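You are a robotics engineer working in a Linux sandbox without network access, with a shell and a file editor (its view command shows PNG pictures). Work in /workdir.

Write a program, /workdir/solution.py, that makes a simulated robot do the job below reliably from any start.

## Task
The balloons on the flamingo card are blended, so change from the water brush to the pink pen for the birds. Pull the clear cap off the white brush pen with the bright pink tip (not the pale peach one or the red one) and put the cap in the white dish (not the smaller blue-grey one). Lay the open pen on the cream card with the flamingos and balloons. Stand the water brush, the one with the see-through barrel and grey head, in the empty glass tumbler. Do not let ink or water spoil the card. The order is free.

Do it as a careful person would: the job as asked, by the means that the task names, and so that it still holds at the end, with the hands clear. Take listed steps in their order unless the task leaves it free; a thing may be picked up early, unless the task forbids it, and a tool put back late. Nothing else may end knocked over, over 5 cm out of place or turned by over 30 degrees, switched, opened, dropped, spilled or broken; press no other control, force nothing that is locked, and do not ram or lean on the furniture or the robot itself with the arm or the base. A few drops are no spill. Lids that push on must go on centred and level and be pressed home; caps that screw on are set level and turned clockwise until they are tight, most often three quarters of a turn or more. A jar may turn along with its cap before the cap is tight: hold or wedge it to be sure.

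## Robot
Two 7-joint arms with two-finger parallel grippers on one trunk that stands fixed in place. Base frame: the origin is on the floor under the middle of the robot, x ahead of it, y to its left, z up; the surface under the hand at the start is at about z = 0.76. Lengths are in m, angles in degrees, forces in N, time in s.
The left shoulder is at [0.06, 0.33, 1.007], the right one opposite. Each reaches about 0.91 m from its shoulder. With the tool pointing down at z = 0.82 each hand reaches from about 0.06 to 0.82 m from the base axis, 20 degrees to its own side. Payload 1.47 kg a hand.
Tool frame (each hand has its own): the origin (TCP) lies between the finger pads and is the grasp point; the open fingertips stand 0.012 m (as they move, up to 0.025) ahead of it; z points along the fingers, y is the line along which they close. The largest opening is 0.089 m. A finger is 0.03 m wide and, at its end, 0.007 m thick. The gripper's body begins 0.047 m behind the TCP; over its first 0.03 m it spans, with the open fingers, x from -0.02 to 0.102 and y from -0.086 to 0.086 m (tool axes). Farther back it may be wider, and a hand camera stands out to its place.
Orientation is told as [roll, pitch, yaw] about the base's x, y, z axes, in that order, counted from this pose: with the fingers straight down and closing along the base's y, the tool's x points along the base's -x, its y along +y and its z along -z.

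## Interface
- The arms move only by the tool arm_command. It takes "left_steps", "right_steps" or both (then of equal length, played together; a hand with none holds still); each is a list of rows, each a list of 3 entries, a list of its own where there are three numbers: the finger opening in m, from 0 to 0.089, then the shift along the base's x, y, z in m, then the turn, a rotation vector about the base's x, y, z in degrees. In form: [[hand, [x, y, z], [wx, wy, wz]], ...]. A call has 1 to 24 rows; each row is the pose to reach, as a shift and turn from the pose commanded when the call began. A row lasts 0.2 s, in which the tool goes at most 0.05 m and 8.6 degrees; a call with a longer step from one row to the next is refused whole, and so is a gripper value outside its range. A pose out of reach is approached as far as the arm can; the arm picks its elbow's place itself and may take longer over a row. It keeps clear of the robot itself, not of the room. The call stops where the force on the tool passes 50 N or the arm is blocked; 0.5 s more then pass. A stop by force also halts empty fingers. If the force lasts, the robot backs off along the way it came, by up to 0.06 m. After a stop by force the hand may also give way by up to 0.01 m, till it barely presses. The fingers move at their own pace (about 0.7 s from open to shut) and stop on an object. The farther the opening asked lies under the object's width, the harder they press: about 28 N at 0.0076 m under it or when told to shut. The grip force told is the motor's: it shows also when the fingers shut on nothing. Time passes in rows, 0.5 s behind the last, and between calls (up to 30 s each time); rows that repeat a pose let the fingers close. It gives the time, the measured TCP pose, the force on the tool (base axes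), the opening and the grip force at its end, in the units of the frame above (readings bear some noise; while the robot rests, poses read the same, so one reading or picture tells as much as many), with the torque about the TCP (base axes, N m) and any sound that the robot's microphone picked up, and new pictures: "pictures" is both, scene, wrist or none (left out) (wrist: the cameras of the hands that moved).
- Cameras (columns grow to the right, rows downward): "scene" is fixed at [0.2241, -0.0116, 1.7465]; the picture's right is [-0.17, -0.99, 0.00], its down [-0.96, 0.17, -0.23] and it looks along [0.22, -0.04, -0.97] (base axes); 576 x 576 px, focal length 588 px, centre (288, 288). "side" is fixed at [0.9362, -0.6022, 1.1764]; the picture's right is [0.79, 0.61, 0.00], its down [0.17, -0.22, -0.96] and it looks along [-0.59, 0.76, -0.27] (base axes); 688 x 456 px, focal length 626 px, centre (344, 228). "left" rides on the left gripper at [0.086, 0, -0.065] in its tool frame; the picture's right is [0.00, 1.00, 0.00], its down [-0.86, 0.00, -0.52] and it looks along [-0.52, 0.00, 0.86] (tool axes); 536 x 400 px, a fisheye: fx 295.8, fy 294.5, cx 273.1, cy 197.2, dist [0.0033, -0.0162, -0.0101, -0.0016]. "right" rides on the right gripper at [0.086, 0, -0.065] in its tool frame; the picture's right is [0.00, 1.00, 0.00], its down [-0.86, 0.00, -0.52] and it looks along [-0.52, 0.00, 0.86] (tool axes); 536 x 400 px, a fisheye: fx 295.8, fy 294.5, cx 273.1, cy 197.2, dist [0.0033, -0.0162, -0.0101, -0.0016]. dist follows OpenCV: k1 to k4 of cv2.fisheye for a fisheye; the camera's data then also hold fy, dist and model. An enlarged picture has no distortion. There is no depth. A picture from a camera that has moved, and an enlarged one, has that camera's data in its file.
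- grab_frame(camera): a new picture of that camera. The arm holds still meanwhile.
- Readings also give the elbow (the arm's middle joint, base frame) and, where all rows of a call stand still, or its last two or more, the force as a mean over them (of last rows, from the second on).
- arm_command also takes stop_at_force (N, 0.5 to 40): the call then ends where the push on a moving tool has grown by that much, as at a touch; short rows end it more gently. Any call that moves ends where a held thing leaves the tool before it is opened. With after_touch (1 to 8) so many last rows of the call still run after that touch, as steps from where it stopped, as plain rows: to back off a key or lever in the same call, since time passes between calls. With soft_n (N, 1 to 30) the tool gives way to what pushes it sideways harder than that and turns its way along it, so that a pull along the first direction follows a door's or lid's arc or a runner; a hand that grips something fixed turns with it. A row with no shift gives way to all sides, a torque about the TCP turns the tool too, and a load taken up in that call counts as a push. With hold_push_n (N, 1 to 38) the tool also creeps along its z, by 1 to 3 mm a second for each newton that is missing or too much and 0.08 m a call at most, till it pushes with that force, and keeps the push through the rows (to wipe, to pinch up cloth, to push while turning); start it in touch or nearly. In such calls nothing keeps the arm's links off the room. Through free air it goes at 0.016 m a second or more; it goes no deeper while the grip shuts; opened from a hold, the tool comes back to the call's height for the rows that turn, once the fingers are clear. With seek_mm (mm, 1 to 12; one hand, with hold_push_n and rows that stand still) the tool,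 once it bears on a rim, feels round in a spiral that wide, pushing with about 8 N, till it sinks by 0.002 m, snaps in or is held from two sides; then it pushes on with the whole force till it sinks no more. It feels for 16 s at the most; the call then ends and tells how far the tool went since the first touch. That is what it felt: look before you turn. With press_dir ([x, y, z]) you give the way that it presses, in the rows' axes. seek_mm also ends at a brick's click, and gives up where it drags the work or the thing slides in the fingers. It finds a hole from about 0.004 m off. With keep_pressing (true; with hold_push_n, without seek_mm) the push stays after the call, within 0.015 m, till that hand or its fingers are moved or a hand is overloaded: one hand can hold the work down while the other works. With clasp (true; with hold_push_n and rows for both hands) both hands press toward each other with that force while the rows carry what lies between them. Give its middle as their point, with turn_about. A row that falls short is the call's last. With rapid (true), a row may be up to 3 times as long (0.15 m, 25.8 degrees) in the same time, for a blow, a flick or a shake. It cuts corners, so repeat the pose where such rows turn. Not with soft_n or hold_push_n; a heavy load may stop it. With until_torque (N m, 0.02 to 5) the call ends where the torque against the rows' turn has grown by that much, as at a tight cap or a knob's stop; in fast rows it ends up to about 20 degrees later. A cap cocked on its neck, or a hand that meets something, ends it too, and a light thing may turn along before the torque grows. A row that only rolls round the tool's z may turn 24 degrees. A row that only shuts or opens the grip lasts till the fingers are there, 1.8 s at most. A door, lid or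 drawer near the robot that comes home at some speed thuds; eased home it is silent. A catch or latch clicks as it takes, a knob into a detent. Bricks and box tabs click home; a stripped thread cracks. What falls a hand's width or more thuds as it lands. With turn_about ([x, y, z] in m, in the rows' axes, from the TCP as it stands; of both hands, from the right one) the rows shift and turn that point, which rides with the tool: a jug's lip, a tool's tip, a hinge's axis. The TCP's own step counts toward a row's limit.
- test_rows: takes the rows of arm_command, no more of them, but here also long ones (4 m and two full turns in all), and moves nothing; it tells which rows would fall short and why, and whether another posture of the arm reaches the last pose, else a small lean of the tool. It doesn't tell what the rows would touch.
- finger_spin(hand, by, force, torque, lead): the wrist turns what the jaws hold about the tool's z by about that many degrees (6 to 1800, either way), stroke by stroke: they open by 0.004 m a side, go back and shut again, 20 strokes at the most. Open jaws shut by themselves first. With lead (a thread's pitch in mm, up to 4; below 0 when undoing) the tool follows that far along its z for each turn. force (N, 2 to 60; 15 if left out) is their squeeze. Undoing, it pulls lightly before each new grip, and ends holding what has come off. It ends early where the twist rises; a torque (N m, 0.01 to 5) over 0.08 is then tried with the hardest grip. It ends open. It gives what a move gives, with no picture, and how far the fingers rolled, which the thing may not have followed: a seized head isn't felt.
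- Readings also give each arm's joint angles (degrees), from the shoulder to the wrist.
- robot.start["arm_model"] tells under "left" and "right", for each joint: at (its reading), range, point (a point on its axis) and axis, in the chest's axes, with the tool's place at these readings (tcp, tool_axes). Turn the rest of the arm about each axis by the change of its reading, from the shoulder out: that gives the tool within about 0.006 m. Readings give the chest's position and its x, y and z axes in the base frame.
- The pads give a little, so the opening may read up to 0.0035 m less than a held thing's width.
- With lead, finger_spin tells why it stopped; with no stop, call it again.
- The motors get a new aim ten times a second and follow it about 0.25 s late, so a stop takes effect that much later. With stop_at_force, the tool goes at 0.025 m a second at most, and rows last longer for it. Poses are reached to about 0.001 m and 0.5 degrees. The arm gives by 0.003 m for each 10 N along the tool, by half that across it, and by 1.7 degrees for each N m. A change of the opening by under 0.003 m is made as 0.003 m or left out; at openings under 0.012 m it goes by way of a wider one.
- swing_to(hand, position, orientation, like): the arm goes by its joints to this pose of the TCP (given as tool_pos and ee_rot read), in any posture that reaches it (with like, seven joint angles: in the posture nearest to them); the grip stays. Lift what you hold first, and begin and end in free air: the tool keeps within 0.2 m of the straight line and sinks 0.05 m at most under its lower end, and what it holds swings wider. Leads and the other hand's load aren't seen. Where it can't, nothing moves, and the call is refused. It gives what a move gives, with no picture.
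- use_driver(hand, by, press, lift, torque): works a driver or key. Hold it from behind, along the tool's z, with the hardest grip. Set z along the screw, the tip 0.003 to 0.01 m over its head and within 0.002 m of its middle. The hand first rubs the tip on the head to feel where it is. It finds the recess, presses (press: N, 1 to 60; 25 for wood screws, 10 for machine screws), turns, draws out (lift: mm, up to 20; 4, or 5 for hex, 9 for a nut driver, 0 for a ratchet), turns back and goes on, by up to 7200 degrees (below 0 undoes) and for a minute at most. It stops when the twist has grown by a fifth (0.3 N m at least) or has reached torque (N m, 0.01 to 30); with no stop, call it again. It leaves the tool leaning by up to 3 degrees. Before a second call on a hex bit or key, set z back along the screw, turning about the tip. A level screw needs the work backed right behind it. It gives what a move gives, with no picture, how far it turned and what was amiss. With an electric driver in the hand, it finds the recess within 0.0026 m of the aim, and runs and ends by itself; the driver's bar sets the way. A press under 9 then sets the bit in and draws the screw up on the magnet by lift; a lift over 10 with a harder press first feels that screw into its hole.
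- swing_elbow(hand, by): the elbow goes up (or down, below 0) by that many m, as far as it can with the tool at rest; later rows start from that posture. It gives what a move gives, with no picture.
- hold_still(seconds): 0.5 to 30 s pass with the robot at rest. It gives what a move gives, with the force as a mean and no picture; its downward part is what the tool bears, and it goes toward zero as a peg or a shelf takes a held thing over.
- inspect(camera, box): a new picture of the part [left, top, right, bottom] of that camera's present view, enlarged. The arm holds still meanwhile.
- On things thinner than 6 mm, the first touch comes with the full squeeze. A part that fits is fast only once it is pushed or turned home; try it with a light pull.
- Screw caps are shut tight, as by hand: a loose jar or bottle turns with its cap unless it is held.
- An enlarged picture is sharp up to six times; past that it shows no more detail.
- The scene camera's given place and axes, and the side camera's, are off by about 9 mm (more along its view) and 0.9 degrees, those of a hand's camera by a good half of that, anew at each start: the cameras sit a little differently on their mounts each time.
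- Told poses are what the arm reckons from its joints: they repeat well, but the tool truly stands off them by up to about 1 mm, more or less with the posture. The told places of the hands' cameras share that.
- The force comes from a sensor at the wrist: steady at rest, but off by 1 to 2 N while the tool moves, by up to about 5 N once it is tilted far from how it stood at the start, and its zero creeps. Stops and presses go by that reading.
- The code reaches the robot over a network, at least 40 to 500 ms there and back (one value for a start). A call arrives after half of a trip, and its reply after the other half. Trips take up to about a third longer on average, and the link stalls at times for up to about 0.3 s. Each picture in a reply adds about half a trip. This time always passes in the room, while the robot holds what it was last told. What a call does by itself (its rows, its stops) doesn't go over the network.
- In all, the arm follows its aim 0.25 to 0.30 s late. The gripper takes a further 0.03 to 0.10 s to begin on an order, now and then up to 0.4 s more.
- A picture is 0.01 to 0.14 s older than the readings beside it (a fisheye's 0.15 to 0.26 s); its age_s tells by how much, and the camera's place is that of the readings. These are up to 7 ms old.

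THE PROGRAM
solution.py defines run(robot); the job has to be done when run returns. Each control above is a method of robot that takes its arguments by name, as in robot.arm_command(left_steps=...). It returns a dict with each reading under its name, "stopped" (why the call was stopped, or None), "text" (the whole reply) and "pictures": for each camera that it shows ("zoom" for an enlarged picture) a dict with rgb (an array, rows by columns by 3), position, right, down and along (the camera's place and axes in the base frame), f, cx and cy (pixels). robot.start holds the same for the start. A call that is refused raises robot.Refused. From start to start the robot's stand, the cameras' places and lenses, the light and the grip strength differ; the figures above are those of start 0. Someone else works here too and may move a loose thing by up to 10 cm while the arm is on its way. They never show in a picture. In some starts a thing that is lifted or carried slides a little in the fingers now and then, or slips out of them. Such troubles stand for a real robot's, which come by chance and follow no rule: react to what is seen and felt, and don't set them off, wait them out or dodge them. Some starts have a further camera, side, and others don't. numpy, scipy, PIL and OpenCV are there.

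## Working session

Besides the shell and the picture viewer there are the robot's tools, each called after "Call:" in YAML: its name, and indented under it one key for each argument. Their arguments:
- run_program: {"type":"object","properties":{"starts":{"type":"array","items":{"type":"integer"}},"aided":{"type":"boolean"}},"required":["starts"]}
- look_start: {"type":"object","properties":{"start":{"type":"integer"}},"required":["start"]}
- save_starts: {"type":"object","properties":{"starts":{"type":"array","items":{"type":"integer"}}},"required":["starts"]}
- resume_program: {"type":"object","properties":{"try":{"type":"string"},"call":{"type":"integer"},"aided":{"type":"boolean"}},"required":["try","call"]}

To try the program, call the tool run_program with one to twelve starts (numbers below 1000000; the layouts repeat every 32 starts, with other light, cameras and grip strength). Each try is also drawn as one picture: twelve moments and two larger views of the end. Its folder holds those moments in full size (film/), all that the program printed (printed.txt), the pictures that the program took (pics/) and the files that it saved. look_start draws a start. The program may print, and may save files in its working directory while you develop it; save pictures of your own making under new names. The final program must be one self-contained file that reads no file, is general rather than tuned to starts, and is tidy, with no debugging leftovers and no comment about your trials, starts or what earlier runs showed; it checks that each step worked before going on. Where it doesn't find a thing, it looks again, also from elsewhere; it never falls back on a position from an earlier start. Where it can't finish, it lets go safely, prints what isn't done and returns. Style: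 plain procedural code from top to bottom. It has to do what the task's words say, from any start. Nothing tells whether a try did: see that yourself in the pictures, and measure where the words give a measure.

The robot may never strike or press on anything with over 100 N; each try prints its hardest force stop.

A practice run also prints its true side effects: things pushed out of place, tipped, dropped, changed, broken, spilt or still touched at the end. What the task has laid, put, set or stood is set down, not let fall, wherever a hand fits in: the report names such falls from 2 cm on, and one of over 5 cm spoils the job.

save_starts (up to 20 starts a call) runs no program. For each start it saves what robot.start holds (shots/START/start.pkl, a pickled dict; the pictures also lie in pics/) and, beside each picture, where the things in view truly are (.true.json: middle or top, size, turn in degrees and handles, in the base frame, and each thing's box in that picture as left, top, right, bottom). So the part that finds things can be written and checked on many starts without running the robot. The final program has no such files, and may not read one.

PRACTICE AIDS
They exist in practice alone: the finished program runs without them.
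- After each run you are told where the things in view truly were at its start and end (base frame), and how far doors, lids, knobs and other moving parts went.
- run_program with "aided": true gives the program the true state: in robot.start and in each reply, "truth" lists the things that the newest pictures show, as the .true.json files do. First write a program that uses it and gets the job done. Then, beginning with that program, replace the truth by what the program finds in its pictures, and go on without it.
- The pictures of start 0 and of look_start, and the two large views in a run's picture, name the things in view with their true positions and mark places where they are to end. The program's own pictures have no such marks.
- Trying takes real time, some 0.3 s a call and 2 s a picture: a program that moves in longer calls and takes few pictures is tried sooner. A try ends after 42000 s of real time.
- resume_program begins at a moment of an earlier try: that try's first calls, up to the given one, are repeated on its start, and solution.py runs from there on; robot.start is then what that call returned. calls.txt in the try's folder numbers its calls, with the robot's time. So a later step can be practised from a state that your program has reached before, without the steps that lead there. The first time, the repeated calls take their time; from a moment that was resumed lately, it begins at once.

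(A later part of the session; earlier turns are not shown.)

Call:
run_program:
  starts: [200,201,202,203,204,205,206,207,208,209,210,211]

```text
start 200: the program ran to its end; ended at 186 s after 98 calls; force stops 0; side effects: none; picture: runs/042_start200/film.png
truly, at the start (base frame, m): foxglove brush pen middle [0.434, 0.144, 0.765], turned -90.0 degrees; flamingo card middle [0.769, 0.102, 0.765], its own corners [[0.707, 0.135, 0.765], [0.718, 0.053, 0.765], [0.83, 0.069, 0.765], [0.819, 0.15, 0.765]], 100% lying open; water brush middle [0.665, -0.005, 0.813], turned -90.0 degrees; tumbler middle [0.525, -0.09, 0.806], turned -90.0 degrees; pen cap middle [0.38, 0.155, 0.766], turned -90.0 degrees; brush head middle [0.665, -0.005, 0.881], turned -90.0 degrees; bead dish middle [0.525, 0.31, 0.776], turned -90.0 degrees; blank white card middle [0.667, -0.166, 0.765], its own corners [[0.625, -0.222, 0.765], [0.707, -0.223, 0.765], [0.709, -0.11, 0.765], [0.627, -0.109, 0.765]], 100% lying open
truly, at the end (base frame, m): foxglove brush pen middle [0.77, 0.104, 0.77], turned 99.0 degrees; flamingo card middle [0.769, 0.102, 0.765], its own corners [[0.707, 0.135, 0.765], [0.718, 0.054, 0.765], [0.83, 0.069, 0.765], [0.819, 0.15, 0.765]], 100% lying open; water brush middle [0.525, -0.09, 0.82], turned -90.0 degrees; tumbler middle [0.525, -0.09, 0.806], turned -90.0 degrees; gift box lid middle [0.685, 0.53, 0.788], turned -94.0 degrees; gift box middle [0.685, 0.53, 0.776], turned -94.0 degrees; bead dish middle [0.525, 0.31, 0.776], turned -90.0 degrees; pen cap middle [0.523, 0.308, 0.772], turned 146.0 degrees; blue card middle [0.685, 0.385, 0.76], its own corners [[0.626, 0.422, 0.76], [0.631, 0.34, 0.76], [0.744, 0.348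, 0.76], [0.739, 0.43, 0.76]], 100% lying open; sponge middle [0.68, -0.325, 0.776]; embossing folder middle [0.821, -0.6, 0.813], turned to -0.0 degrees (shut 0.0, open 104.0); press bed middle [0.825, -0.6, 0.807], slid to 0.0 (shut 0.0, open 0.235); rubber stamp middle [0.805, 0.535, 0.772], turned -91.0 degrees
truly, parts that move: embossing folder turns from 0 (shut) to 104 (open) degrees: -0 at the start, -0 to -0 on the way, -0 at the end; press bed slides from 0 (shut) to 235 (open) mm: 0 at the start, 0 to 0 on the way, 0 at the end

start 201: the program ran to its end; ended at 184 s after 98 calls; force stops 0; side effects: none; picture: runs/042_start201/film.png
truly, at the start (base frame, m): foxglove brush pen middle [0.434, 0.094, 0.765], turned -90.0 degrees; flamingo card middle [0.769, 0.052, 0.765], its own corners [[0.707, 0.085, 0.765], [0.718, 0.003, 0.765], [0.83, 0.019, 0.765], [0.819, 0.1, 0.765]], 100% lying open; water brush middle [0.665, -0.055, 0.813], turned -90.0 degrees; tumbler middle [0.525, -0.14, 0.806], turned -90.0 degrees; pen cap middle [0.38, 0.105, 0.766], turned -90.0 degrees; bead dish middle [0.525, 0.26, 0.776], turned -90.0 degrees; pen cap middle [0.686, 0.196, 0.771], turned -105.0 degrees; brush head middle [0.665, -0.055, 0.881], turned -90.0 degrees; pen cap middle [0.696, 0.15, 0.771], turned -103.0 degrees; pen cap middle [0.703, 0.204, 0.771], turned 72.0 degrees; blue card middle [0.685, 0.335, 0.76], its own corners [[0.626, 0.372, 0.76], [0.631, 0.29, 0.76], [0.744, 0.298, 0.76], [0.739, 0.38, 0.76]], 100% lying open; blank white card middle [0.667, -0.216, 0.765], its own corners [[0.625, -0.272, 0.765], [0.707, -0.273, 0.765], [0.709, -0.16, 0.765], [0.627, -0.159, 0.765]], 100% lying open; harbour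 brush pen middle [0.739, 0.18, 0.77], turned -105.0 degrees
truly, at the end (base frame, m): foxglove brush pen middle [0.77, 0.051, 0.77], turned -149.0 degrees; flamingo card middle [0.769, 0.052, 0.765], its own corners [[0.707, 0.085, 0.765], [0.718, 0.003, 0.765], [0.83, 0.019, 0.765], [0.819, 0.1, 0.765]], 100% lying open; water brush middle [0.524, -0.141, 0.82], turned -90.0 degrees; tumbler middle [0.525, -0.14, 0.806], turned -90.0 degrees; gift box lid middle [0.685, 0.48, 0.788], turned -94.0 degrees; gift box middle [0.685, 0.48, 0.776], turned -94.0 degrees; sponge middle [0.68, -0.375, 0.776]; bead dish middle [0.525, 0.26, 0.776], turned -90.0 degrees; pen cap middle [0.523, 0.256, 0.772], turned 143.0 degrees; blue card middle [0.685, 0.335, 0.76], its own corners [[0.626, 0.372, 0.76], [0.631, 0.29, 0.76], [0.744, 0.298, 0.76], [0.739, 0.38, 0.76]], 100% lying open; brush head middle [0.524, -0.141, 0.888], turned -90.0 degrees

start 202: the program ran to its end; ended at 179 s after 98 calls; force stops 0; side effects: none; picture: runs/042_start202/film.png
truly, at the start (base frame, m): foxglove brush pen middle [0.384, 0.094, 0.765], turned -90.0 degrees; flamingo card middle [0.719, 0.052, 0.765], its own corners [[0.657, 0.085, 0.765], [0.668, 0.003, 0.765], [0.78, 0.019, 0.765], [0.769, 0.1, 0.765]], 100% lying open; water brush middle [0.615, -0.055, 0.813], turned -90.0 degrees; tumbler middle [0.475, -0.14, 0.806], turned -90.0 degrees; brush head middle [0.615, -0.055, 0.881], turned -90.0 degrees; pen cap middle [0.33, 0.105, 0.766], turned -90.0 degrees; bead dish middle [0.475, 0.26, 0.776], turned -90.0 degrees; blank white card middle [0.617, -0.216, 0.765], its own corners [[0.575, -0.272, 0.765], [0.657, -0.273, 0.765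], [0.659, -0.16, 0.765], [0.577, -0.159, 0.765]], 100% lying open; sponge middle [0.63, -0.375, 0.776]; pen cap middle [0.636, 0.196, 0.771], turned -105.0 degrees; pen cap middle [0.646, 0.15, 0.771], turned -103.0 degrees; pen cap middle [0.653, 0.204, 0.771], turned 72.0 degrees
truly, at the end (base frame, m): foxglove brush pen middle [0.721, 0.051, 0.77], turned -172.0 degrees; flamingo card middle [0.719, 0.052, 0.765], its own corners [[0.657, 0.085, 0.765], [0.668, 0.004, 0.765], [0.781, 0.019, 0.765], [0.769, 0.1, 0.765]], 100% lying open; water brush middle [0.473, -0.142, 0.82], turned -89.0 degrees; tumbler middle [0.475, -0.14, 0.806], turned -90.0 degrees; gift box lid middle [0.635, 0.48, 0.788], turned -94.0 degrees; gift box middle [0.635, 0.48, 0.776], turned -94.0 degrees; sponge middle [0.63, -0.375, 0.776]; bead dish middle [0.475, 0.26, 0.776], turned -90.0 degrees; pen cap middle [0.473, 0.257, 0.772], turned 147.0 degrees; blue card middle [0.635, 0.335, 0.76], its own corners [[0.576, 0.372, 0.76], [0.581, 0.29, 0.76], [0.694, 0.298, 0.76], [0.689, 0.38, 0.76]], 100% lying open; embossing folder middle [0.771, -0.65, 0.813], turned to -0.0 degrees (shut 0.0, open 104.0); rubber stamp middle [0.755, 0.56, 0.772], turned -86.0 degrees; rubber stamp middle [0.755, 0.485, 0.772], turned -91.0 degrees; press bed middle [0.775, -0.65, 0.807], slid to 0.0 (shut 0.0, open 0.235); measuring jug middle [0.77, 0.73, 0.832], turned 10.0 degrees; rubber stamp middle [0.755, 0.41, 0.772], turned -96.0 degrees
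truly, parts that move: embossing folder turns from 0 (shut) to 104 (open) degrees: -0 at the start, -0 to -0 on the way, -0 at the end; press bed slides from 0 (shut) to 235 (open) mm: 0 at the start, 0 to 0 on the way, 0 at the end

start 203: the program ran to its end; ended at 173 s after 98 calls; force stops 0; side effects: none; picture: runs/042_start203/film.png
truly, at the start (base frame, m): foxglove brush pen middle [0.434, 0.044, 0.765], turned -90.0 degrees; flamingo card middle [0.769, 0.002, 0.765], its own corners [[0.707, 0.035, 0.765], [0.718, -0.047, 0.765], [0.83, -0.031, 0.765], [0.819, 0.05, 0.765]], 100% lying open; water brush middle [0.665, -0.105, 0.813], turned -90.0 degrees; tumbler middle [0.525, -0.19, 0.806], turned -90.0 degrees; pen cap middle [0.38, 0.055, 0.766], turned -90.0 degrees; bead dish middle [0.525, 0.21, 0.776], turned -90.0 degrees; brush head middle [0.665, -0.105, 0.881], turned -90.0 degrees; pen cap middle [0.686, 0.146, 0.771], turned -105.0 degrees; pen cap middle [0.696, 0.1, 0.771], turned -103.0 degrees
truly, at the end (base frame, m): foxglove brush pen middle [0.767, 0.002, 0.77], turned 174.0 degrees; flamingo card middle [0.768, 0.002, 0.765], its own corners [[0.707, 0.035, 0.765], [0.718, -0.047, 0.765], [0.83, -0.031, 0.765], [0.819, 0.05, 0.765]], 100% lying open; water brush middle [0.524, -0.19, 0.82], turned -90.0 degrees; tumbler middle [0.525, -0.19, 0.806], turned -90.0 degrees; gift box lid middle [0.685, 0.43, 0.788], turned -94.0 degrees; sponge middle [0.68, -0.425, 0.776]; gift box middle [0.685, 0.43, 0.776], turned -94.0 degrees; brush head middle [0.524, -0.19, 0.888], turned -90.0 degrees; measuring jug middle [0.82, 0.68, 0.832], turned 10.0 degrees; bead dish middle [0.525, 0.21, 0.776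], turned -90.0 degrees; pen cap middle [0.524, 0.209, 0.772], turned 140.0 degrees

start 204: the program ran to its end; ended at 186 s after 98 calls; force stops 0; side effects: none; picture: runs/042_start204/film.png
truly, at the start (base frame, m): foxglove brush pen middle [0.384, 0.044, 0.765], turned -90.0 degrees; flamingo card middle [0.719, 0.002, 0.765], its own corners [[0.657, 0.035, 0.765], [0.668, -0.046, 0.765], [0.78, -0.031, 0.765], [0.769, 0.05, 0.765]], 100% lying open; water brush middle [0.615, -0.105, 0.813], turned -90.0 degrees; tumbler middle [0.475, -0.19, 0.806], turned -90.0 degrees; brush head middle [0.615, -0.105, 0.881], turned -90.0 degrees; pen cap middle [0.33, 0.055, 0.766], turned -90.0 degrees; bead dish middle [0.475, 0.21, 0.776], turned -90.0 degrees; blank white card middle [0.617, -0.266, 0.765], its own corners [[0.575, -0.322, 0.765], [0.657, -0.323, 0.765], [0.659, -0.21, 0.765], [0.577, -0.209, 0.765]], 100% lying open
truly, at the end (base frame, m): foxglove brush pen middle [0.722, 0.003, 0.77], turned -173.0 degrees; flamingo card middle [0.719, 0.002, 0.765], its own corners [[0.657, 0.035, 0.765], [0.668, -0.046, 0.765], [0.781, -0.031, 0.765], [0.769, 0.05, 0.765]], 100% lying open; water brush middle [0.475, -0.191, 0.82], turned -89.0 degrees; tumbler middle [0.475, -0.19, 0.806], turned -90.0 degrees; gift box lid middle [0.635, 0.43, 0.788], turned -94.0 degrees; sponge middle [0.63, -0.425, 0.776]; gift box middle [0.635, 0.43, 0.776], turned -94.0 degrees; brush head middle [0.475, -0.191, 0.888], turned -89.0 degrees; embossing folder middle [0.771, -0.7, 0.813], turned to -0.0 degrees (shut 0.0, open 104.0); press bed middle [0.775, -0.7, 0.807], slid to 0.0 (shut 0.0, open 0.235); blue card middle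 [0.635, 0.285, 0.76], its own corners [[0.576, 0.322, 0.76], [0.581, 0.24, 0.76], [0.694, 0.248, 0.76], [0.689, 0.33, 0.76]], 100% lying open; blank white card middle [0.617, -0.266, 0.765], its own corners [[0.575, -0.322, 0.765], [0.657, -0.323, 0.765], [0.659, -0.21, 0.765], [0.577, -0.209, 0.765]], 100% lying open; bead dish middle [0.475, 0.21, 0.776], turned -90.0 degrees; pen cap middle [0.473, 0.208, 0.772], turned 145.0 degrees; ink mixing dish middle [0.755, -0.385, 0.773], turned -90.0 degrees
truly, parts that move: embossing folder turns from 0 (shut) to 104 (open) degrees: -0 at the start, -0 to -0 on the way, -0 at the end; press bed slides from 0 (shut) to 235 (open) mm: 0 at the start, 0 to 0 on the way, 0 at the end

start 205: the program ran to its end; ended at 304 s after 163 calls; force stops 0; side effects: none; picture: runs/042_start205/film.png
truly, at the start (base frame, m): foxglove brush pen middle [0.434, 0.144, 0.765], turned -90.0 degrees; flamingo card middle [0.769, 0.102, 0.765], its own corners [[0.707, 0.135, 0.765], [0.718, 0.054, 0.765], [0.83, 0.069, 0.765], [0.819, 0.15, 0.765]], 100% lying open; water brush middle [0.665, -0.005, 0.813], turned -90.0 degrees; tumbler middle [0.525, -0.09, 0.806], turned -90.0 degrees; pen cap middle [0.38, 0.155, 0.766], turned -90.0 degrees; bead dish middle [0.525, 0.31, 0.776], turned -90.0 degrees; brush head middle [0.665, -0.005, 0.881], turned -90.0 degrees; blank white card middle [0.667, -0.166, 0.765], its own corners [[0.625, -0.222, 0.765], [0.707, -0.223, 0.765], [0.709, -0.11, 0.765], [0.627, -0.109, 0.765]], 100% lying open; sponge middle [0.68, -0.325, 0.776]; pen cap middle [0.686, 0.246, 0.771], turned -105.0 degrees; pen cap middle [0.696, 0.2, 0.771], turned -103.0 degrees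; pen cap middle [0.703, 0.254, 0.771], turned 72.0 degrees
truly, at the end (base frame, m): foxglove brush pen middle [0.769, 0.101, 0.77], turned -160.0 degrees; flamingo card middle [0.769, 0.102, 0.765], its own corners [[0.707, 0.135, 0.765], [0.718, 0.054, 0.765], [0.831, 0.069, 0.765], [0.819, 0.15, 0.765]], 100% lying open; water brush middle [0.521, -0.09, 0.82], turned -90.0 degrees; tumbler middle [0.525, -0.09, 0.806], turned -90.0 degrees; gift box lid middle [0.685, 0.53, 0.788], turned -94.0 degrees; gift box middle [0.685, 0.53, 0.776], turned -94.0 degrees; pen cap middle [0.534, 0.318, 0.775], turned 154.0 degrees; bead dish middle [0.525, 0.31, 0.776], turned -90.0 degrees; blue card middle [0.685, 0.385, 0.76], its own corners [[0.626, 0.422, 0.76], [0.631, 0.34, 0.76], [0.744, 0.348, 0.76], [0.739, 0.43, 0.76]], 100% lying open; sponge middle [0.68, -0.325, 0.776]; embossing folder middle [0.821, -0.6, 0.813], turned to -0.0 degrees (shut 0.0, open 104.0)
truly, parts that move: embossing folder turns from 0 (shut) to 104 (open) degrees: -0 at the start, -0 to -0 on the way, -0 at the end; press bed slides from 0 (shut) to 235 (open) mm: 0 at the start, 0 to 0 on the way, 0 at the end

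start 206: the program ran to its end; ended at 193 s after 98 calls; force stops 0; side effects: none; picture: runs/042_start206/film.png
truly, at the start (base frame, m): foxglove brush pen middle [0.434, 0.094, 0.765], turned -90.0 degrees; flamingo card middle [0.769, 0.052, 0.765], its own corners [[0.707, 0.085, 0.765], [0.718, 0.003, 0.765], [0.83, 0.019, 0.765], [0.819, 0.1, 0.765]], 100% lying open; water brush middle [0.665, -0.055, 0.813], turned -90.0 degrees; tumbler middle [0.525, -0.14, 0.806], turned -90.0 degrees; pen cap middle [0.38, 0.105, 0.766], turned -90.0 degrees; brush head middle [0.665, -0.055, 0.881], turned -90.0 degrees; blank white card middle [0.667, -0.216, 0.765], its own corners [[0.625, -0.272, 0.765], [0.707, -0.273, 0.765], [0.709, -0.16, 0.765], [0.627, -0.159, 0.765]], 100% lying open; bead dish middle [0.525, 0.26, 0.776], turned -90.0 degrees; sponge middle [0.68, -0.375, 0.776]
truly, at the end (base frame, m): foxglove brush pen middle [0.768, 0.052, 0.77], turned -173.0 degrees; flamingo card middle [0.769, 0.052, 0.765], its own corners [[0.707, 0.085, 0.765], [0.719, 0.003, 0.765], [0.831, 0.019, 0.765], [0.819, 0.1, 0.765]], 100% lying open; water brush middle [0.524, -0.14, 0.82], turned -90.0 degrees; tumbler middle [0.525, -0.14, 0.806], turned -90.0 degrees; gift box lid middle [0.685, 0.48, 0.788], turned -94.0 degrees; gift box middle [0.685, 0.48, 0.776], turned -94.0 degrees; sponge middle [0.68, -0.375, 0.776]; bead dish middle [0.525, 0.26, 0.776], turned -90.0 degrees; pen cap middle [0.524, 0.257, 0.772], turned 143.0 degrees; blue card middle [0.685, 0.335, 0.76], its own corners [[0.626, 0.372, 0.76], [0.631, 0.29, 0.76], [0.744, 0.298, 0.76], [0.739, 0.38, 0.76]], 100% lying open

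start 207: the program ran to its end; ended at 196 s after 98 calls; force stops 0; side effects: none; picture: runs/042_start207/film.png
truly, at the start (base frame, m): foxglove brush pen middle [0.384, 0.094, 0.765], turned -90.0 degrees; flamingo card middle [0.719, 0.052, 0.765], its own corners [[0.657, 0.085, 0.765], [0.668, 0.004, 0.765], [0.78, 0.019, 0.765], [0.769, 0.1, 0.765]], 100% lying open; water brush middle [0.615, -0.055, 0.813], turned -90.0 degrees; tumbler middle [0.475, -0.14, 0.806], turned -90.0 degrees; brush head middle [0.615, -0.055, 0.881], turned -90.0 degrees; pen cap middle [0.33, 0.105, 0.766], turned -90.0 degrees; bead dish middle [0.475, 0.26, 0.776], turned -90.0 degrees; blank white card middle [0.617, -0.216, 0.765], its own corners [[0.575, -0.272, 0.765], [0.657, -0.273, 0.765], [0.659, -0.16, 0.765], [0.577, -0.159, 0.765]], 100% lying open
truly, at the end (base frame, m): foxglove brush pen middle [0.721, 0.052, 0.77], turned -170.0 degrees; flamingo card middle [0.719, 0.052, 0.765], its own corners [[0.657, 0.085, 0.765], [0.668, 0.004, 0.765], [0.781, 0.019, 0.765], [0.769, 0.1, 0.765]], 100% lying open; water brush middle [0.473, -0.14, 0.82], turned -90.0 degrees; tumbler middle [0.475, -0.14, 0.806], turned -90.0 degrees; gift box lid middle [0.635, 0.48, 0.788], turned -94.0 degrees; gift box middle [0.635, 0.48, 0.776], turned -94.0 degrees; sponge middle [0.63, -0.375, 0.776]; bead dish middle [0.475, 0.26, 0.776], turned -90.0 degrees; pen cap middle [0.474, 0.257, 0.772], turned 146.0 degrees; blue card middle [0.635, 0.335, 0.76], its own corners [[0.576, 0.372, 0.76], [0.581, 0.29, 0.76], [0.694, 0.298, 0.76], [0.689, 0.38, 0.76]], 100% lying open; embossing folder middle [0.771, -0.65, 0.813], turned to -0.0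 degrees (shut 0.0, open 104.0); rubber stamp middle [0.755, 0.56, 0.772], turned -86.0 degrees; rubber stamp middle [0.755, 0.485, 0.772], turned -91.0 degrees; press bed middle [0.775, -0.65, 0.807], slid to 0.0 (shut 0.0, open 0.235); rubber stamp middle [0.755, 0.41, 0.772], turned -96.0 degrees; brush head middle [0.473, -0.14, 0.888], turned -90.0 degrees
truly, parts that move: embossing folder turns from 0 (shut) to 104 (open) degrees: -0 at the start, -0 to -0 on the way, -0 at the end; press bed slides from 0 (shut) to 235 (open) mm: 0 at the start, 0 to 0 on the way, 0 at the end

start 208: the program ran to its end; ended at 177 s after 98 calls; force stops 0; side effects: none; picture: runs/042_start208/film.png
truly, at the start (base frame, m): foxglove brush pen middle [0.434, 0.044, 0.765], turned -90.0 degrees; flamingo card middle [0.769, 0.002, 0.765], its own corners [[0.707, 0.035, 0.765], [0.718, -0.047, 0.765], [0.83, -0.031, 0.765], [0.819, 0.05, 0.765]], 100% lying open; water brush middle [0.665, -0.105, 0.813], turned -90.0 degrees; tumbler middle [0.525, -0.19, 0.806], turned -90.0 degrees; pen cap middle [0.38, 0.055, 0.766], turned -90.0 degrees; bead dish middle [0.525, 0.21, 0.776], turned -90.0 degrees; brush head middle [0.665, -0.105, 0.881], turned -90.0 degrees; pen cap middle [0.686, 0.146, 0.771], turned -105.0 degrees; pen cap middle [0.696, 0.1, 0.771], turned -103.0 degrees; pen cap middle [0.703, 0.154, 0.771], turned 72.0 degrees
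truly, at the end (base frame, m): foxglove brush pen middle [0.77, 0.002, 0.77], turned -162.0 degrees; flamingo card middle [0.769, 0.002, 0.765], its own corners [[0.707, 0.035, 0.765], [0.718, -0.046, 0.765], [0.831, -0.031, 0.765], [0.819, 0.05, 0.765]], 100% lying open; water brush middle [0.525, -0.191, 0.82], turned -89.0 degrees; tumbler middle [0.525, -0.19, 0.806], turned -90.0 degrees; gift box lid middle [0.685, 0.43, 0.788], turned -94.0 degrees; sponge middle [0.68, -0.425, 0.776]; gift box middle [0.685, 0.43, 0.776], turned -94.0 degrees; brush head middle [0.525, -0.191, 0.888], turned -89.0 degrees; bead dish middle [0.525, 0.21, 0.776], turned -90.0 degrees; pen cap middle [0.522, 0.206, 0.772], turned 141.0 degrees

start 209: the program ran to its end; ended at 183 s after 98 calls; force stops 0; side effects: none; picture: runs/042_start209/film.png
truly, at the start (base frame, m): foxglove brush pen middle [0.384, 0.044, 0.765], turned -90.0 degrees; flamingo card middle [0.719, 0.002, 0.765], its own corners [[0.657, 0.035, 0.765], [0.668, -0.047, 0.765], [0.78, -0.031, 0.765], [0.769, 0.05, 0.765]], 100% lying open; water brush middle [0.615, -0.105, 0.813], turned -90.0 degrees; tumbler middle [0.475, -0.19, 0.806], turned -90.0 degrees; pen cap middle [0.33, 0.055, 0.766], turned -90.0 degrees; bead dish middle [0.475, 0.21, 0.776], turned -90.0 degrees; brush head middle [0.615, -0.105, 0.881], turned -90.0 degrees
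truly, at the end (base frame, m): foxglove brush pen middle [0.719, 0.003, 0.77], turned 154.0 degrees; flamingo card middle [0.718, 0.002, 0.765], its own corners [[0.657, 0.035, 0.765], [0.668, -0.047, 0.765], [0.78, -0.031, 0.765], [0.769, 0.05, 0.765]], 100% lying open; water brush middle [0.475, -0.191, 0.82], turned -90.0 degrees; tumbler middle [0.475, -0.19, 0.806], turned -90.0 degrees; gift box lid middle [0.635, 0.43, 0.788], turned -94.0 degrees; sponge middle [0.63, -0.425, 0.776]; gift box middle [0.635, 0.43, 0.776], turned -94.0 degrees; brush head middle [0.475, -0.191, 0.888], turned -90.0 degrees; embossing folder middle [0.771, -0.7, 0.813], turned to -0.0 degrees (shut 0.0, open 104.0); press bed middle [0.775, -0.7, 0.807], slid to 0.0 (shut 0.0, open 0.235); blue card middle [0.635, 0.285, 0.76], its own corners [[0.576, 0.322, 0.76], [0.581, 0.24, 0.76], [0.694, 0.248, 0.76], [0.689, 0.33, 0.76]], 100% lying open; blank white card middle [0.617, -0.266, 0.765], its own corners [[0.575, -0.322, 0.765], [0.657, -0.323, 0.765], [0.659, -0.21, 0.765], [0.577, -0.209, 0.765]], 100% lying open; bead dish middle [0.475, 0.21, 0.776], turned -90.0 degrees; pen cap middle [0.475, 0.209, 0.772], turned 144.0 degrees; ink mixing dish middle [0.755, -0.385, 0.773], turned -90.0 degrees
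truly, parts that move: embossing folder turns from 0 (shut) to 104 (open) degrees: -0 at the start, -0 to -0 on the way, -0 at the end; press bed slides from 0 (shut) to 235 (open) mm: 0 at the start, 0 to 0 on the way, 0 at the end

start 210: the program ran to its end; ended at 174 s after 98 calls; force stops 0; side effects: none; picture: runs/042_start210/film.png
truly, at the start (base frame, m): foxglove brush pen middle [0.434, 0.144, 0.765], turned -90.0 degrees; flamingo card middle [0.769, 0.102, 0.765], its own corners [[0.707, 0.135, 0.765], [0.718, 0.053, 0.765], [0.83, 0.069, 0.765], [0.819, 0.15, 0.765]], 100% lying open; water brush middle [0.665, -0.005, 0.813], turned -90.0 degrees; tumbler middle [0.525, -0.09, 0.806], turned -90.0 degrees; pen cap middle [0.38, 0.155, 0.766], turned -90.0 degrees; brush head middle [0.665, -0.005, 0.881], turned -90.0 degrees; bead dish middle [0.525, 0.31, 0.776], turned -90.0 degrees; blank white card middle [0.667, -0.166, 0.765], its own corners [[0.625, -0.222, 0.765], [0.707, -0.223, 0.765], [0.709, -0.11, 0.765], [0.627, -0.109, 0.765]], 100% lying open
truly, at the end (base frame, m): foxglove brush pen middle [0.772, 0.102, 0.77], turned -174.0 degrees; flamingo card middle [0.769, 0.102, 0.765], its own corners [[0.707, 0.135, 0.765], [0.718, 0.053, 0.765], [0.83, 0.069, 0.765], [0.819, 0.15, 0.765]], 100% lying open; water brush middle [0.52, -0.091, 0.82], turned -88.0 degrees; tumbler middle [0.525, -0.09, 0.806], turned -90.0 degrees; gift box lid middle [0.685, 0.53, 0.788], turned -94.0 degrees; gift box middle [0.685, 0.53, 0.776], turned -94.0 degrees; bead dish middle [0.525, 0.31, 0.776], turned -90.0 degrees; pen cap middle [0.524, 0.31, 0.772], turned 146.0 degrees; blue card middle [0.685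, 0.385, 0.76], its own corners [[0.626, 0.422, 0.76], [0.631, 0.34, 0.76], [0.744, 0.348, 0.76], [0.739, 0.43, 0.76]], 100% lying open; sponge middle [0.68, -0.325, 0.776]; embossing folder middle [0.821, -0.6, 0.813], turned to -0.0 degrees (shut 0.0, open 104.0)
truly, parts that move: embossing folder turns from 0 (shut) to 104 (open) degrees: -0 at the start, -0 to -0 on the way, -0 at the end

start 211: the program ran to its end; ended at 192 s after 98 calls; force stops 0; side effects: none; picture: runs/042_start211/film.png
truly, at the start (base frame, m): foxglove brush pen middle [0.434, 0.094, 0.765], turned -90.0 degrees; flamingo card middle [0.769, 0.052, 0.765], its own corners [[0.707, 0.085, 0.765], [0.718, 0.003, 0.765], [0.83, 0.019, 0.765], [0.819, 0.1, 0.765]], 100% lying open; water brush middle [0.665, -0.055, 0.813], turned -90.0 degrees; tumbler middle [0.525, -0.14, 0.806], turned -90.0 degrees; pen cap middle [0.38, 0.105, 0.766], turned -90.0 degrees; bead dish middle [0.525, 0.26, 0.776], turned -90.0 degrees; brush head middle [0.665, -0.055, 0.881], turned -90.0 degrees
truly, at the end (base frame, m): foxglove brush pen middle [0.769, 0.05, 0.77], turned -168.0 degrees; flamingo card middle [0.769, 0.052, 0.765], its own corners [[0.707, 0.085, 0.765], [0.718, 0.003, 0.765], [0.831, 0.019, 0.765], [0.819, 0.1, 0.765]], 100% lying open; water brush middle [0.521, -0.14, 0.82], turned -90.0 degrees; tumbler middle [0.525, -0.14, 0.806], turned -90.0 degrees; gift box lid middle [0.685, 0.48, 0.788], turned -94.0 degrees; gift box middle [0.685, 0.48, 0.776], turned -94.0 degrees; sponge middle [0.68, -0.375, 0.776]; bead dish middle [0.525, 0.26, 0.776], turned -90.0 degrees; pen cap middle [0.525, 0.258, 0.772], turned 145.0 degrees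; blue card middle [0.685, 0.335, 0.76], its own corners [[0.626, 0.372, 0.76], [0.631, 0.29, 0.76], [0.744, 0.298, 0.76], [0.739, 0.38, 0.76]], 100% lying open; brush head middle [0.521, -0.14, 0.888], turned -90.0 degrees
```

```bash
cd /workdir && for d in runs/042_*; do echo "$d: $(cat $d/printed.txt | tr '\n' ' ' | cut -c1-300)"; done; echo; cut -c1-170 runs/042_start205/calls.txt | sed -n 50,170p; ls runs/042_start205/pics
```

```text
runs/042_start200: 
runs/042_start201: 
runs/042_start202: 
runs/042_start203: 
runs/042_start204: 
runs/042_start205: 
runs/042_start206: 
runs/042_start207: 
runs/042_start208: 
runs/042_start209: 
runs/042_start210: 
runs/042_start211: 

50 98.6 s arm_command
51 101.1 s arm_command
52 102.2 s arm_command
53 103.7 s arm_command
54 105.2 s arm_command
55 107.9 s arm_command
56 110.2 s arm_command
57 111.6 s arm_command
58 113.4 s arm_command
59 114.5 s hold_still
60 114.7 s grab_frame
61 116.2 s arm_command
62 117.9 s arm_command
63 119.6 s arm_command
64 121.1 s arm_command
65 122.6 s arm_command
66 124.3 s arm_command
67 126.5 s arm_command
68 128.8 s arm_command
69 131.1 s arm_command
70 134.5 s arm_command
71 136.6 s arm_command
72 137.9 s arm_command
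73 140.0 s arm_command
74 142.9 s swing_to
75 144.5 s swing_to
76 145.8 s arm_command
77 148.9 s arm_command
78 150.4 s arm_command
79 152.1 s arm_command
80 153.2 s hold_still
81 153.4 s grab_frame
82 154.9 s arm_command
83 156.4 s arm_command
84 158.2 s arm_command
85 159.6 s arm_command
86 160.7 s arm_command
87 162.2 s arm_command
88 164.6 s arm_command
89 166.9 s arm_command
90 169.2 s arm_command
91 172.7 s arm_command
92 175.1 s arm_command
93 176.2 s arm_command
94 178.1 s arm_command
95 179.9 s swing_to
96 182.4 s swing_to
97 183.7 s arm_command
98 186.7 s arm_command
99 188.2 s arm_command
100 189.9 s arm_command
101 191.0 s hold_still
102 191.2 s grab_frame
103 192.7 s arm_command
104 194.2 s arm_command
105 195.9 s arm_command
106 197.4 s arm_command
107 198.5 s arm_command
108 200.1 s arm_command
109 202.4 s arm_command
110 204.7 s arm_command
111 207.0 s arm_command
112 210.4 s arm_command
113 212.8 s arm_command
114 213.8 s arm_command
115 215.9 s arm_command
116 218.6 s swing_to
117 220.2 s swing_to
118 221.6 s arm_command
119 224.6 s arm_command
120 226.1 s arm_command
121 227.8 s arm_command
122 228.9 s hold_still
123 229.1 s grab_frame
124 230.6 s arm_command
125 232.1 s arm_command
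126 233.7 s arm_command
127 235.2 s arm_command
128 236.3 s arm_command
129 237.8 s arm_command
130 240.1 s arm_command
131 242.4 s arm_command
132 244.9 s arm_command
133 247.2 s arm_command
134 249.2 s arm_command
135 253.3 s arm_command
136 255.6 s arm_command
137 256.8 s hold_still
138 256.9 s grab_frame
139 259.4 s arm_command
140 260.8 s arm_command
141 264.0 s arm_command
142 265.6 s arm_command
143 268.0 s arm_command
144 269.2 s hold_still
145 269.4 s grab_frame
146 273.4 s arm_command
147 276.2 s swing_to
148 279.3 s arm_command
149 280.5 s hold_still
150 280.7 s grab_frame
151 282.6 s arm_command
152 286.6 s arm_command
153 289.9 s arm_command
154 291.0 s arm_command
155 292.5 s arm_command
156 294.5 s arm_command
157 296.0 s arm_command
158 297.2 s hold_still
159 297.3 s grab_frame
160 298.8 s hold_still
161 298.9 s grab_frame
162 301.3 s arm_command
163 304.1 s swing_to
000_left.json
000_left.png
000_right.json
000_right.png
000_scene.json
000_scene.png
000_side.json
000_side.png
003_left.json
003_left.png
007_left.json
007_left.png
010_left.json
010_left.png
014_right.json
014_right.png
017_right.json
017_right.png
021_right.json
021_right.png
027_right.json
027_right.png
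035_right.json
035_right.png
047_right.json
047_right.png
059_left.json
059_left.png
076_right.json
076_right.png
102_right.json
102_right.png
127_right.json
127_right.png
151_right.json
151_right.png
168_left.json
168_left.png
176_left.json
176_left.png
182_right.json
182_right.png
192_right.json
192_right.png
194_right.json
194_right.png
```

View /workdir/runs/042_start205/film.png

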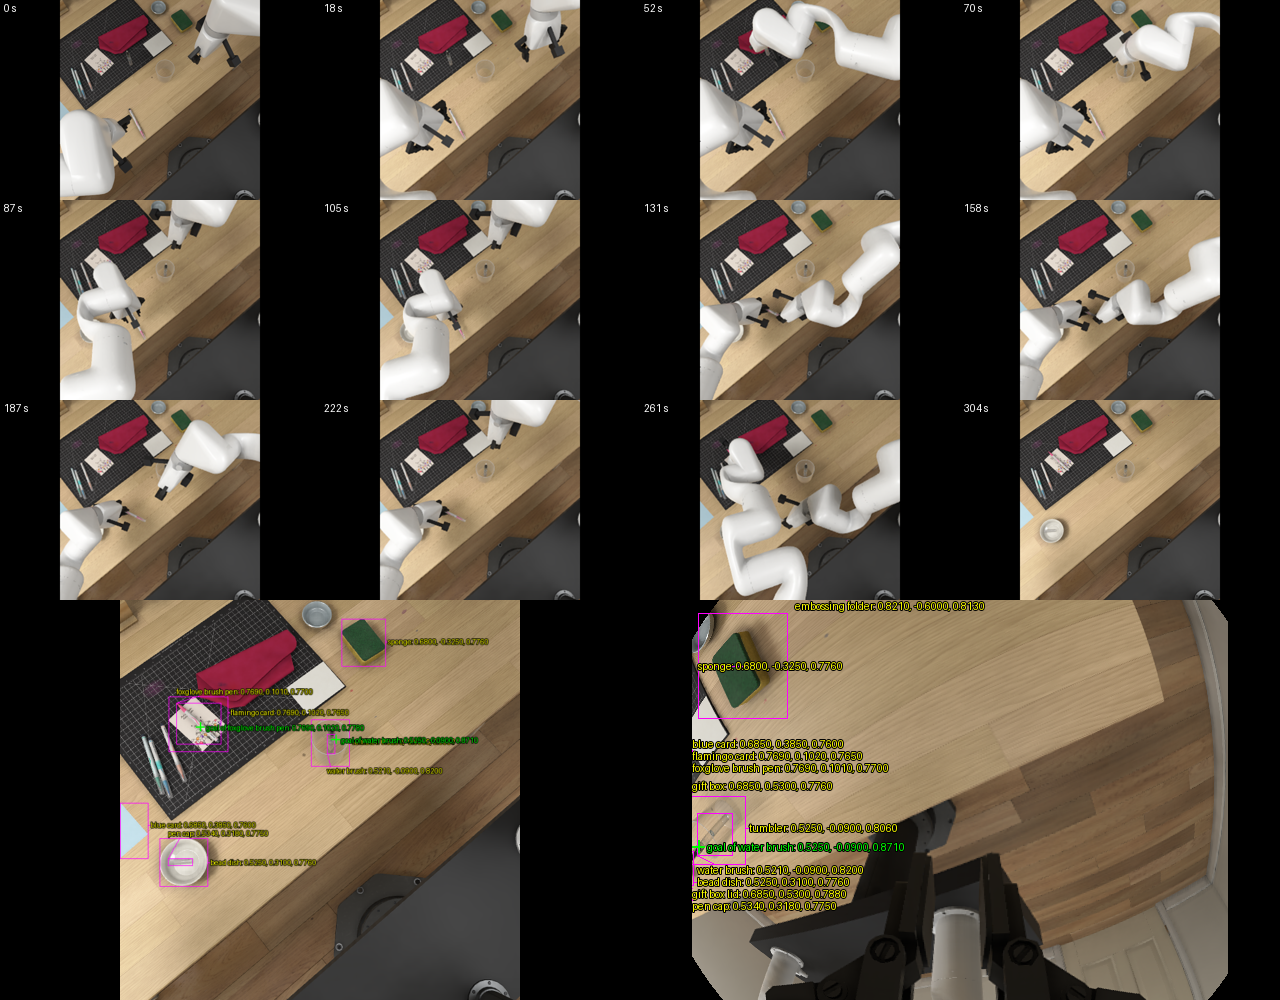

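```bash
cd /workdir && cp solution.py solution_v42.py
python3 - <<'EOF'
from PIL import Image
names=["076_right","102_right","127_right","151_right","168_left","176_left","182_right","194_right"]
W,H=536,400
im=Image.new("RGB",(W*3,H*3))
for i,n in enumerate(names):
    im.paste(Image.open(f"runs/042_start205/pics/{n}.png"),(W*(i%3),H*(i//3)))
im.save("view/s205.png")
EOF
cat dev/trace.py; ls dev
```

```text
# ---- DEV TRACE
import pickle as _pk, time as _tm
np.set_printoptions(suppress=True, precision=3, linewidth=200)
_L=open('log.txt','w',buffering=1); _B={}; _V=[]; _T=[]
def _log(*a): print(_B['b']['now']['t'] if _B else '',*a,file=_L)
def _wrap(name,after):
    f=globals()[name]
    def g(*a,**k):
        if a and isinstance(a[0],dict) and 'robot' in a[0]: _B['b']=a[0]
        try: r=f(*a,**k)
        except Exception as e: _log('!!',name,e,(_B['b']['now']['stopped'] or '')[:90]); raise
        after(r,*a,**k); return r
    g.__name__=name; globals()[name]=g
def _mv(r,b,h,p,*a,**k): _log(' ',h,place_of(b,h),attitude_of(b,h).round(0),'T' if r else '','e',round(np.linalg.norm(place_of(b,h)-p)*1000,1),np.round(b['now'][h+'_joint angles']).astype(int),b['now'][h+'_opening'],b['now'].get('heard') or '')
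_wrap('move',_mv); _wrap('swing',_mv)
_wrap('grasp',lambda r,b,h,t:_log('grasp',t,b['now'][h+'_opening'],b['now'][h+'_finger_force'],b['now'][h+'_contact_force']))
_wrap('pull_apart',lambda r,b,a,d:_log('pull',d,round(r,1),b['now'].get('heard'),b['now']['stopped'],b['load']))
_wrap('mount_shift',lambda r,p:_log('shift',r*1000))
_wrap('fit',lambda r,v,s,*a,**k:_log('fit',s.__name__,len(v),round(r[0],2),r[1],r[2]))
_wrap('brush_in_tumbler_score',lambda r,*a:_log('fit in_tumbler 1',round(r,2)))
_wrap('dish_floor_unevenness',lambda r,*a:_log('fit uneven 1',round(r,3)))
def _at(r,b,s,*a):
    _log('==',s.__name__,r,'call',_N[0]); _S[_N[0]]=_pk.dumps({k:v for k,v in b.items() if k not in('robot','now')})
    if r: _T.append(r)
_wrap('attempt',_at)
_fs=find_standing_brush
def _fs2(v,*a): r=_fs(v,*a); _log('fit standing',len(v),round(r[0],2),r[1]); return r
FINDERS['standing brush']=(_fs2,*FINDERS['standing brush'][1:])
_wrap('make_view',lambda r,*a:_V.append((_B['b']['now']['t'],*a)))
_run=run; _N=[0]; _S={}; _HOOK=[]
class _Proxy:
    def __init__(s,r): s.r=r; s.start=r.start; s.Refused=r.Refused
    def __getattr__(s,n):
        def f(**k):
            for h in _HOOK: h(s.r,n,k)
            r=getattr(s.r,n)(**k); _N[0]+=1
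            if r.get('stopped') and 'as was asked' not in r['stopped'] or r.get('heard'): _log('  call',_N[0],r.get('heard'),r.get('stopped'),r.get('left_opening'),r.get('right_opening'))
            return r
        return f
def run(robot):
    try: _run(_Proxy(robot))
    finally:
        _pk.dump(_V,open('views.pkl','wb')); _pk.dump(_S,open('states.pkl','wb'))
        if _T: print(_T)
aided1.py
base.py
base2.py
build.sh
calib.pkl
dish.pkl
dishdata.py
lib.py
mont.py
old
old2
p0_head.py
p1_see.py
p2_move.py
p3_job.py
probe_pull.py
probe_views.py
sc.py
t1.py
t2.py
t3.py
t4.py
t5.py
t6.py
t7.py
t8.py
t9.py
t_brush.py
t_dish.py
tab.py
test_see.py
trace.py
vw.py
x_cfg.py
x_fall.py
x_force.py
x_moved.py
x_none.py
x_pull.py
x_res104.py
x_sh110.py
x_slip.py
x_strip.py
x_topple.py
```

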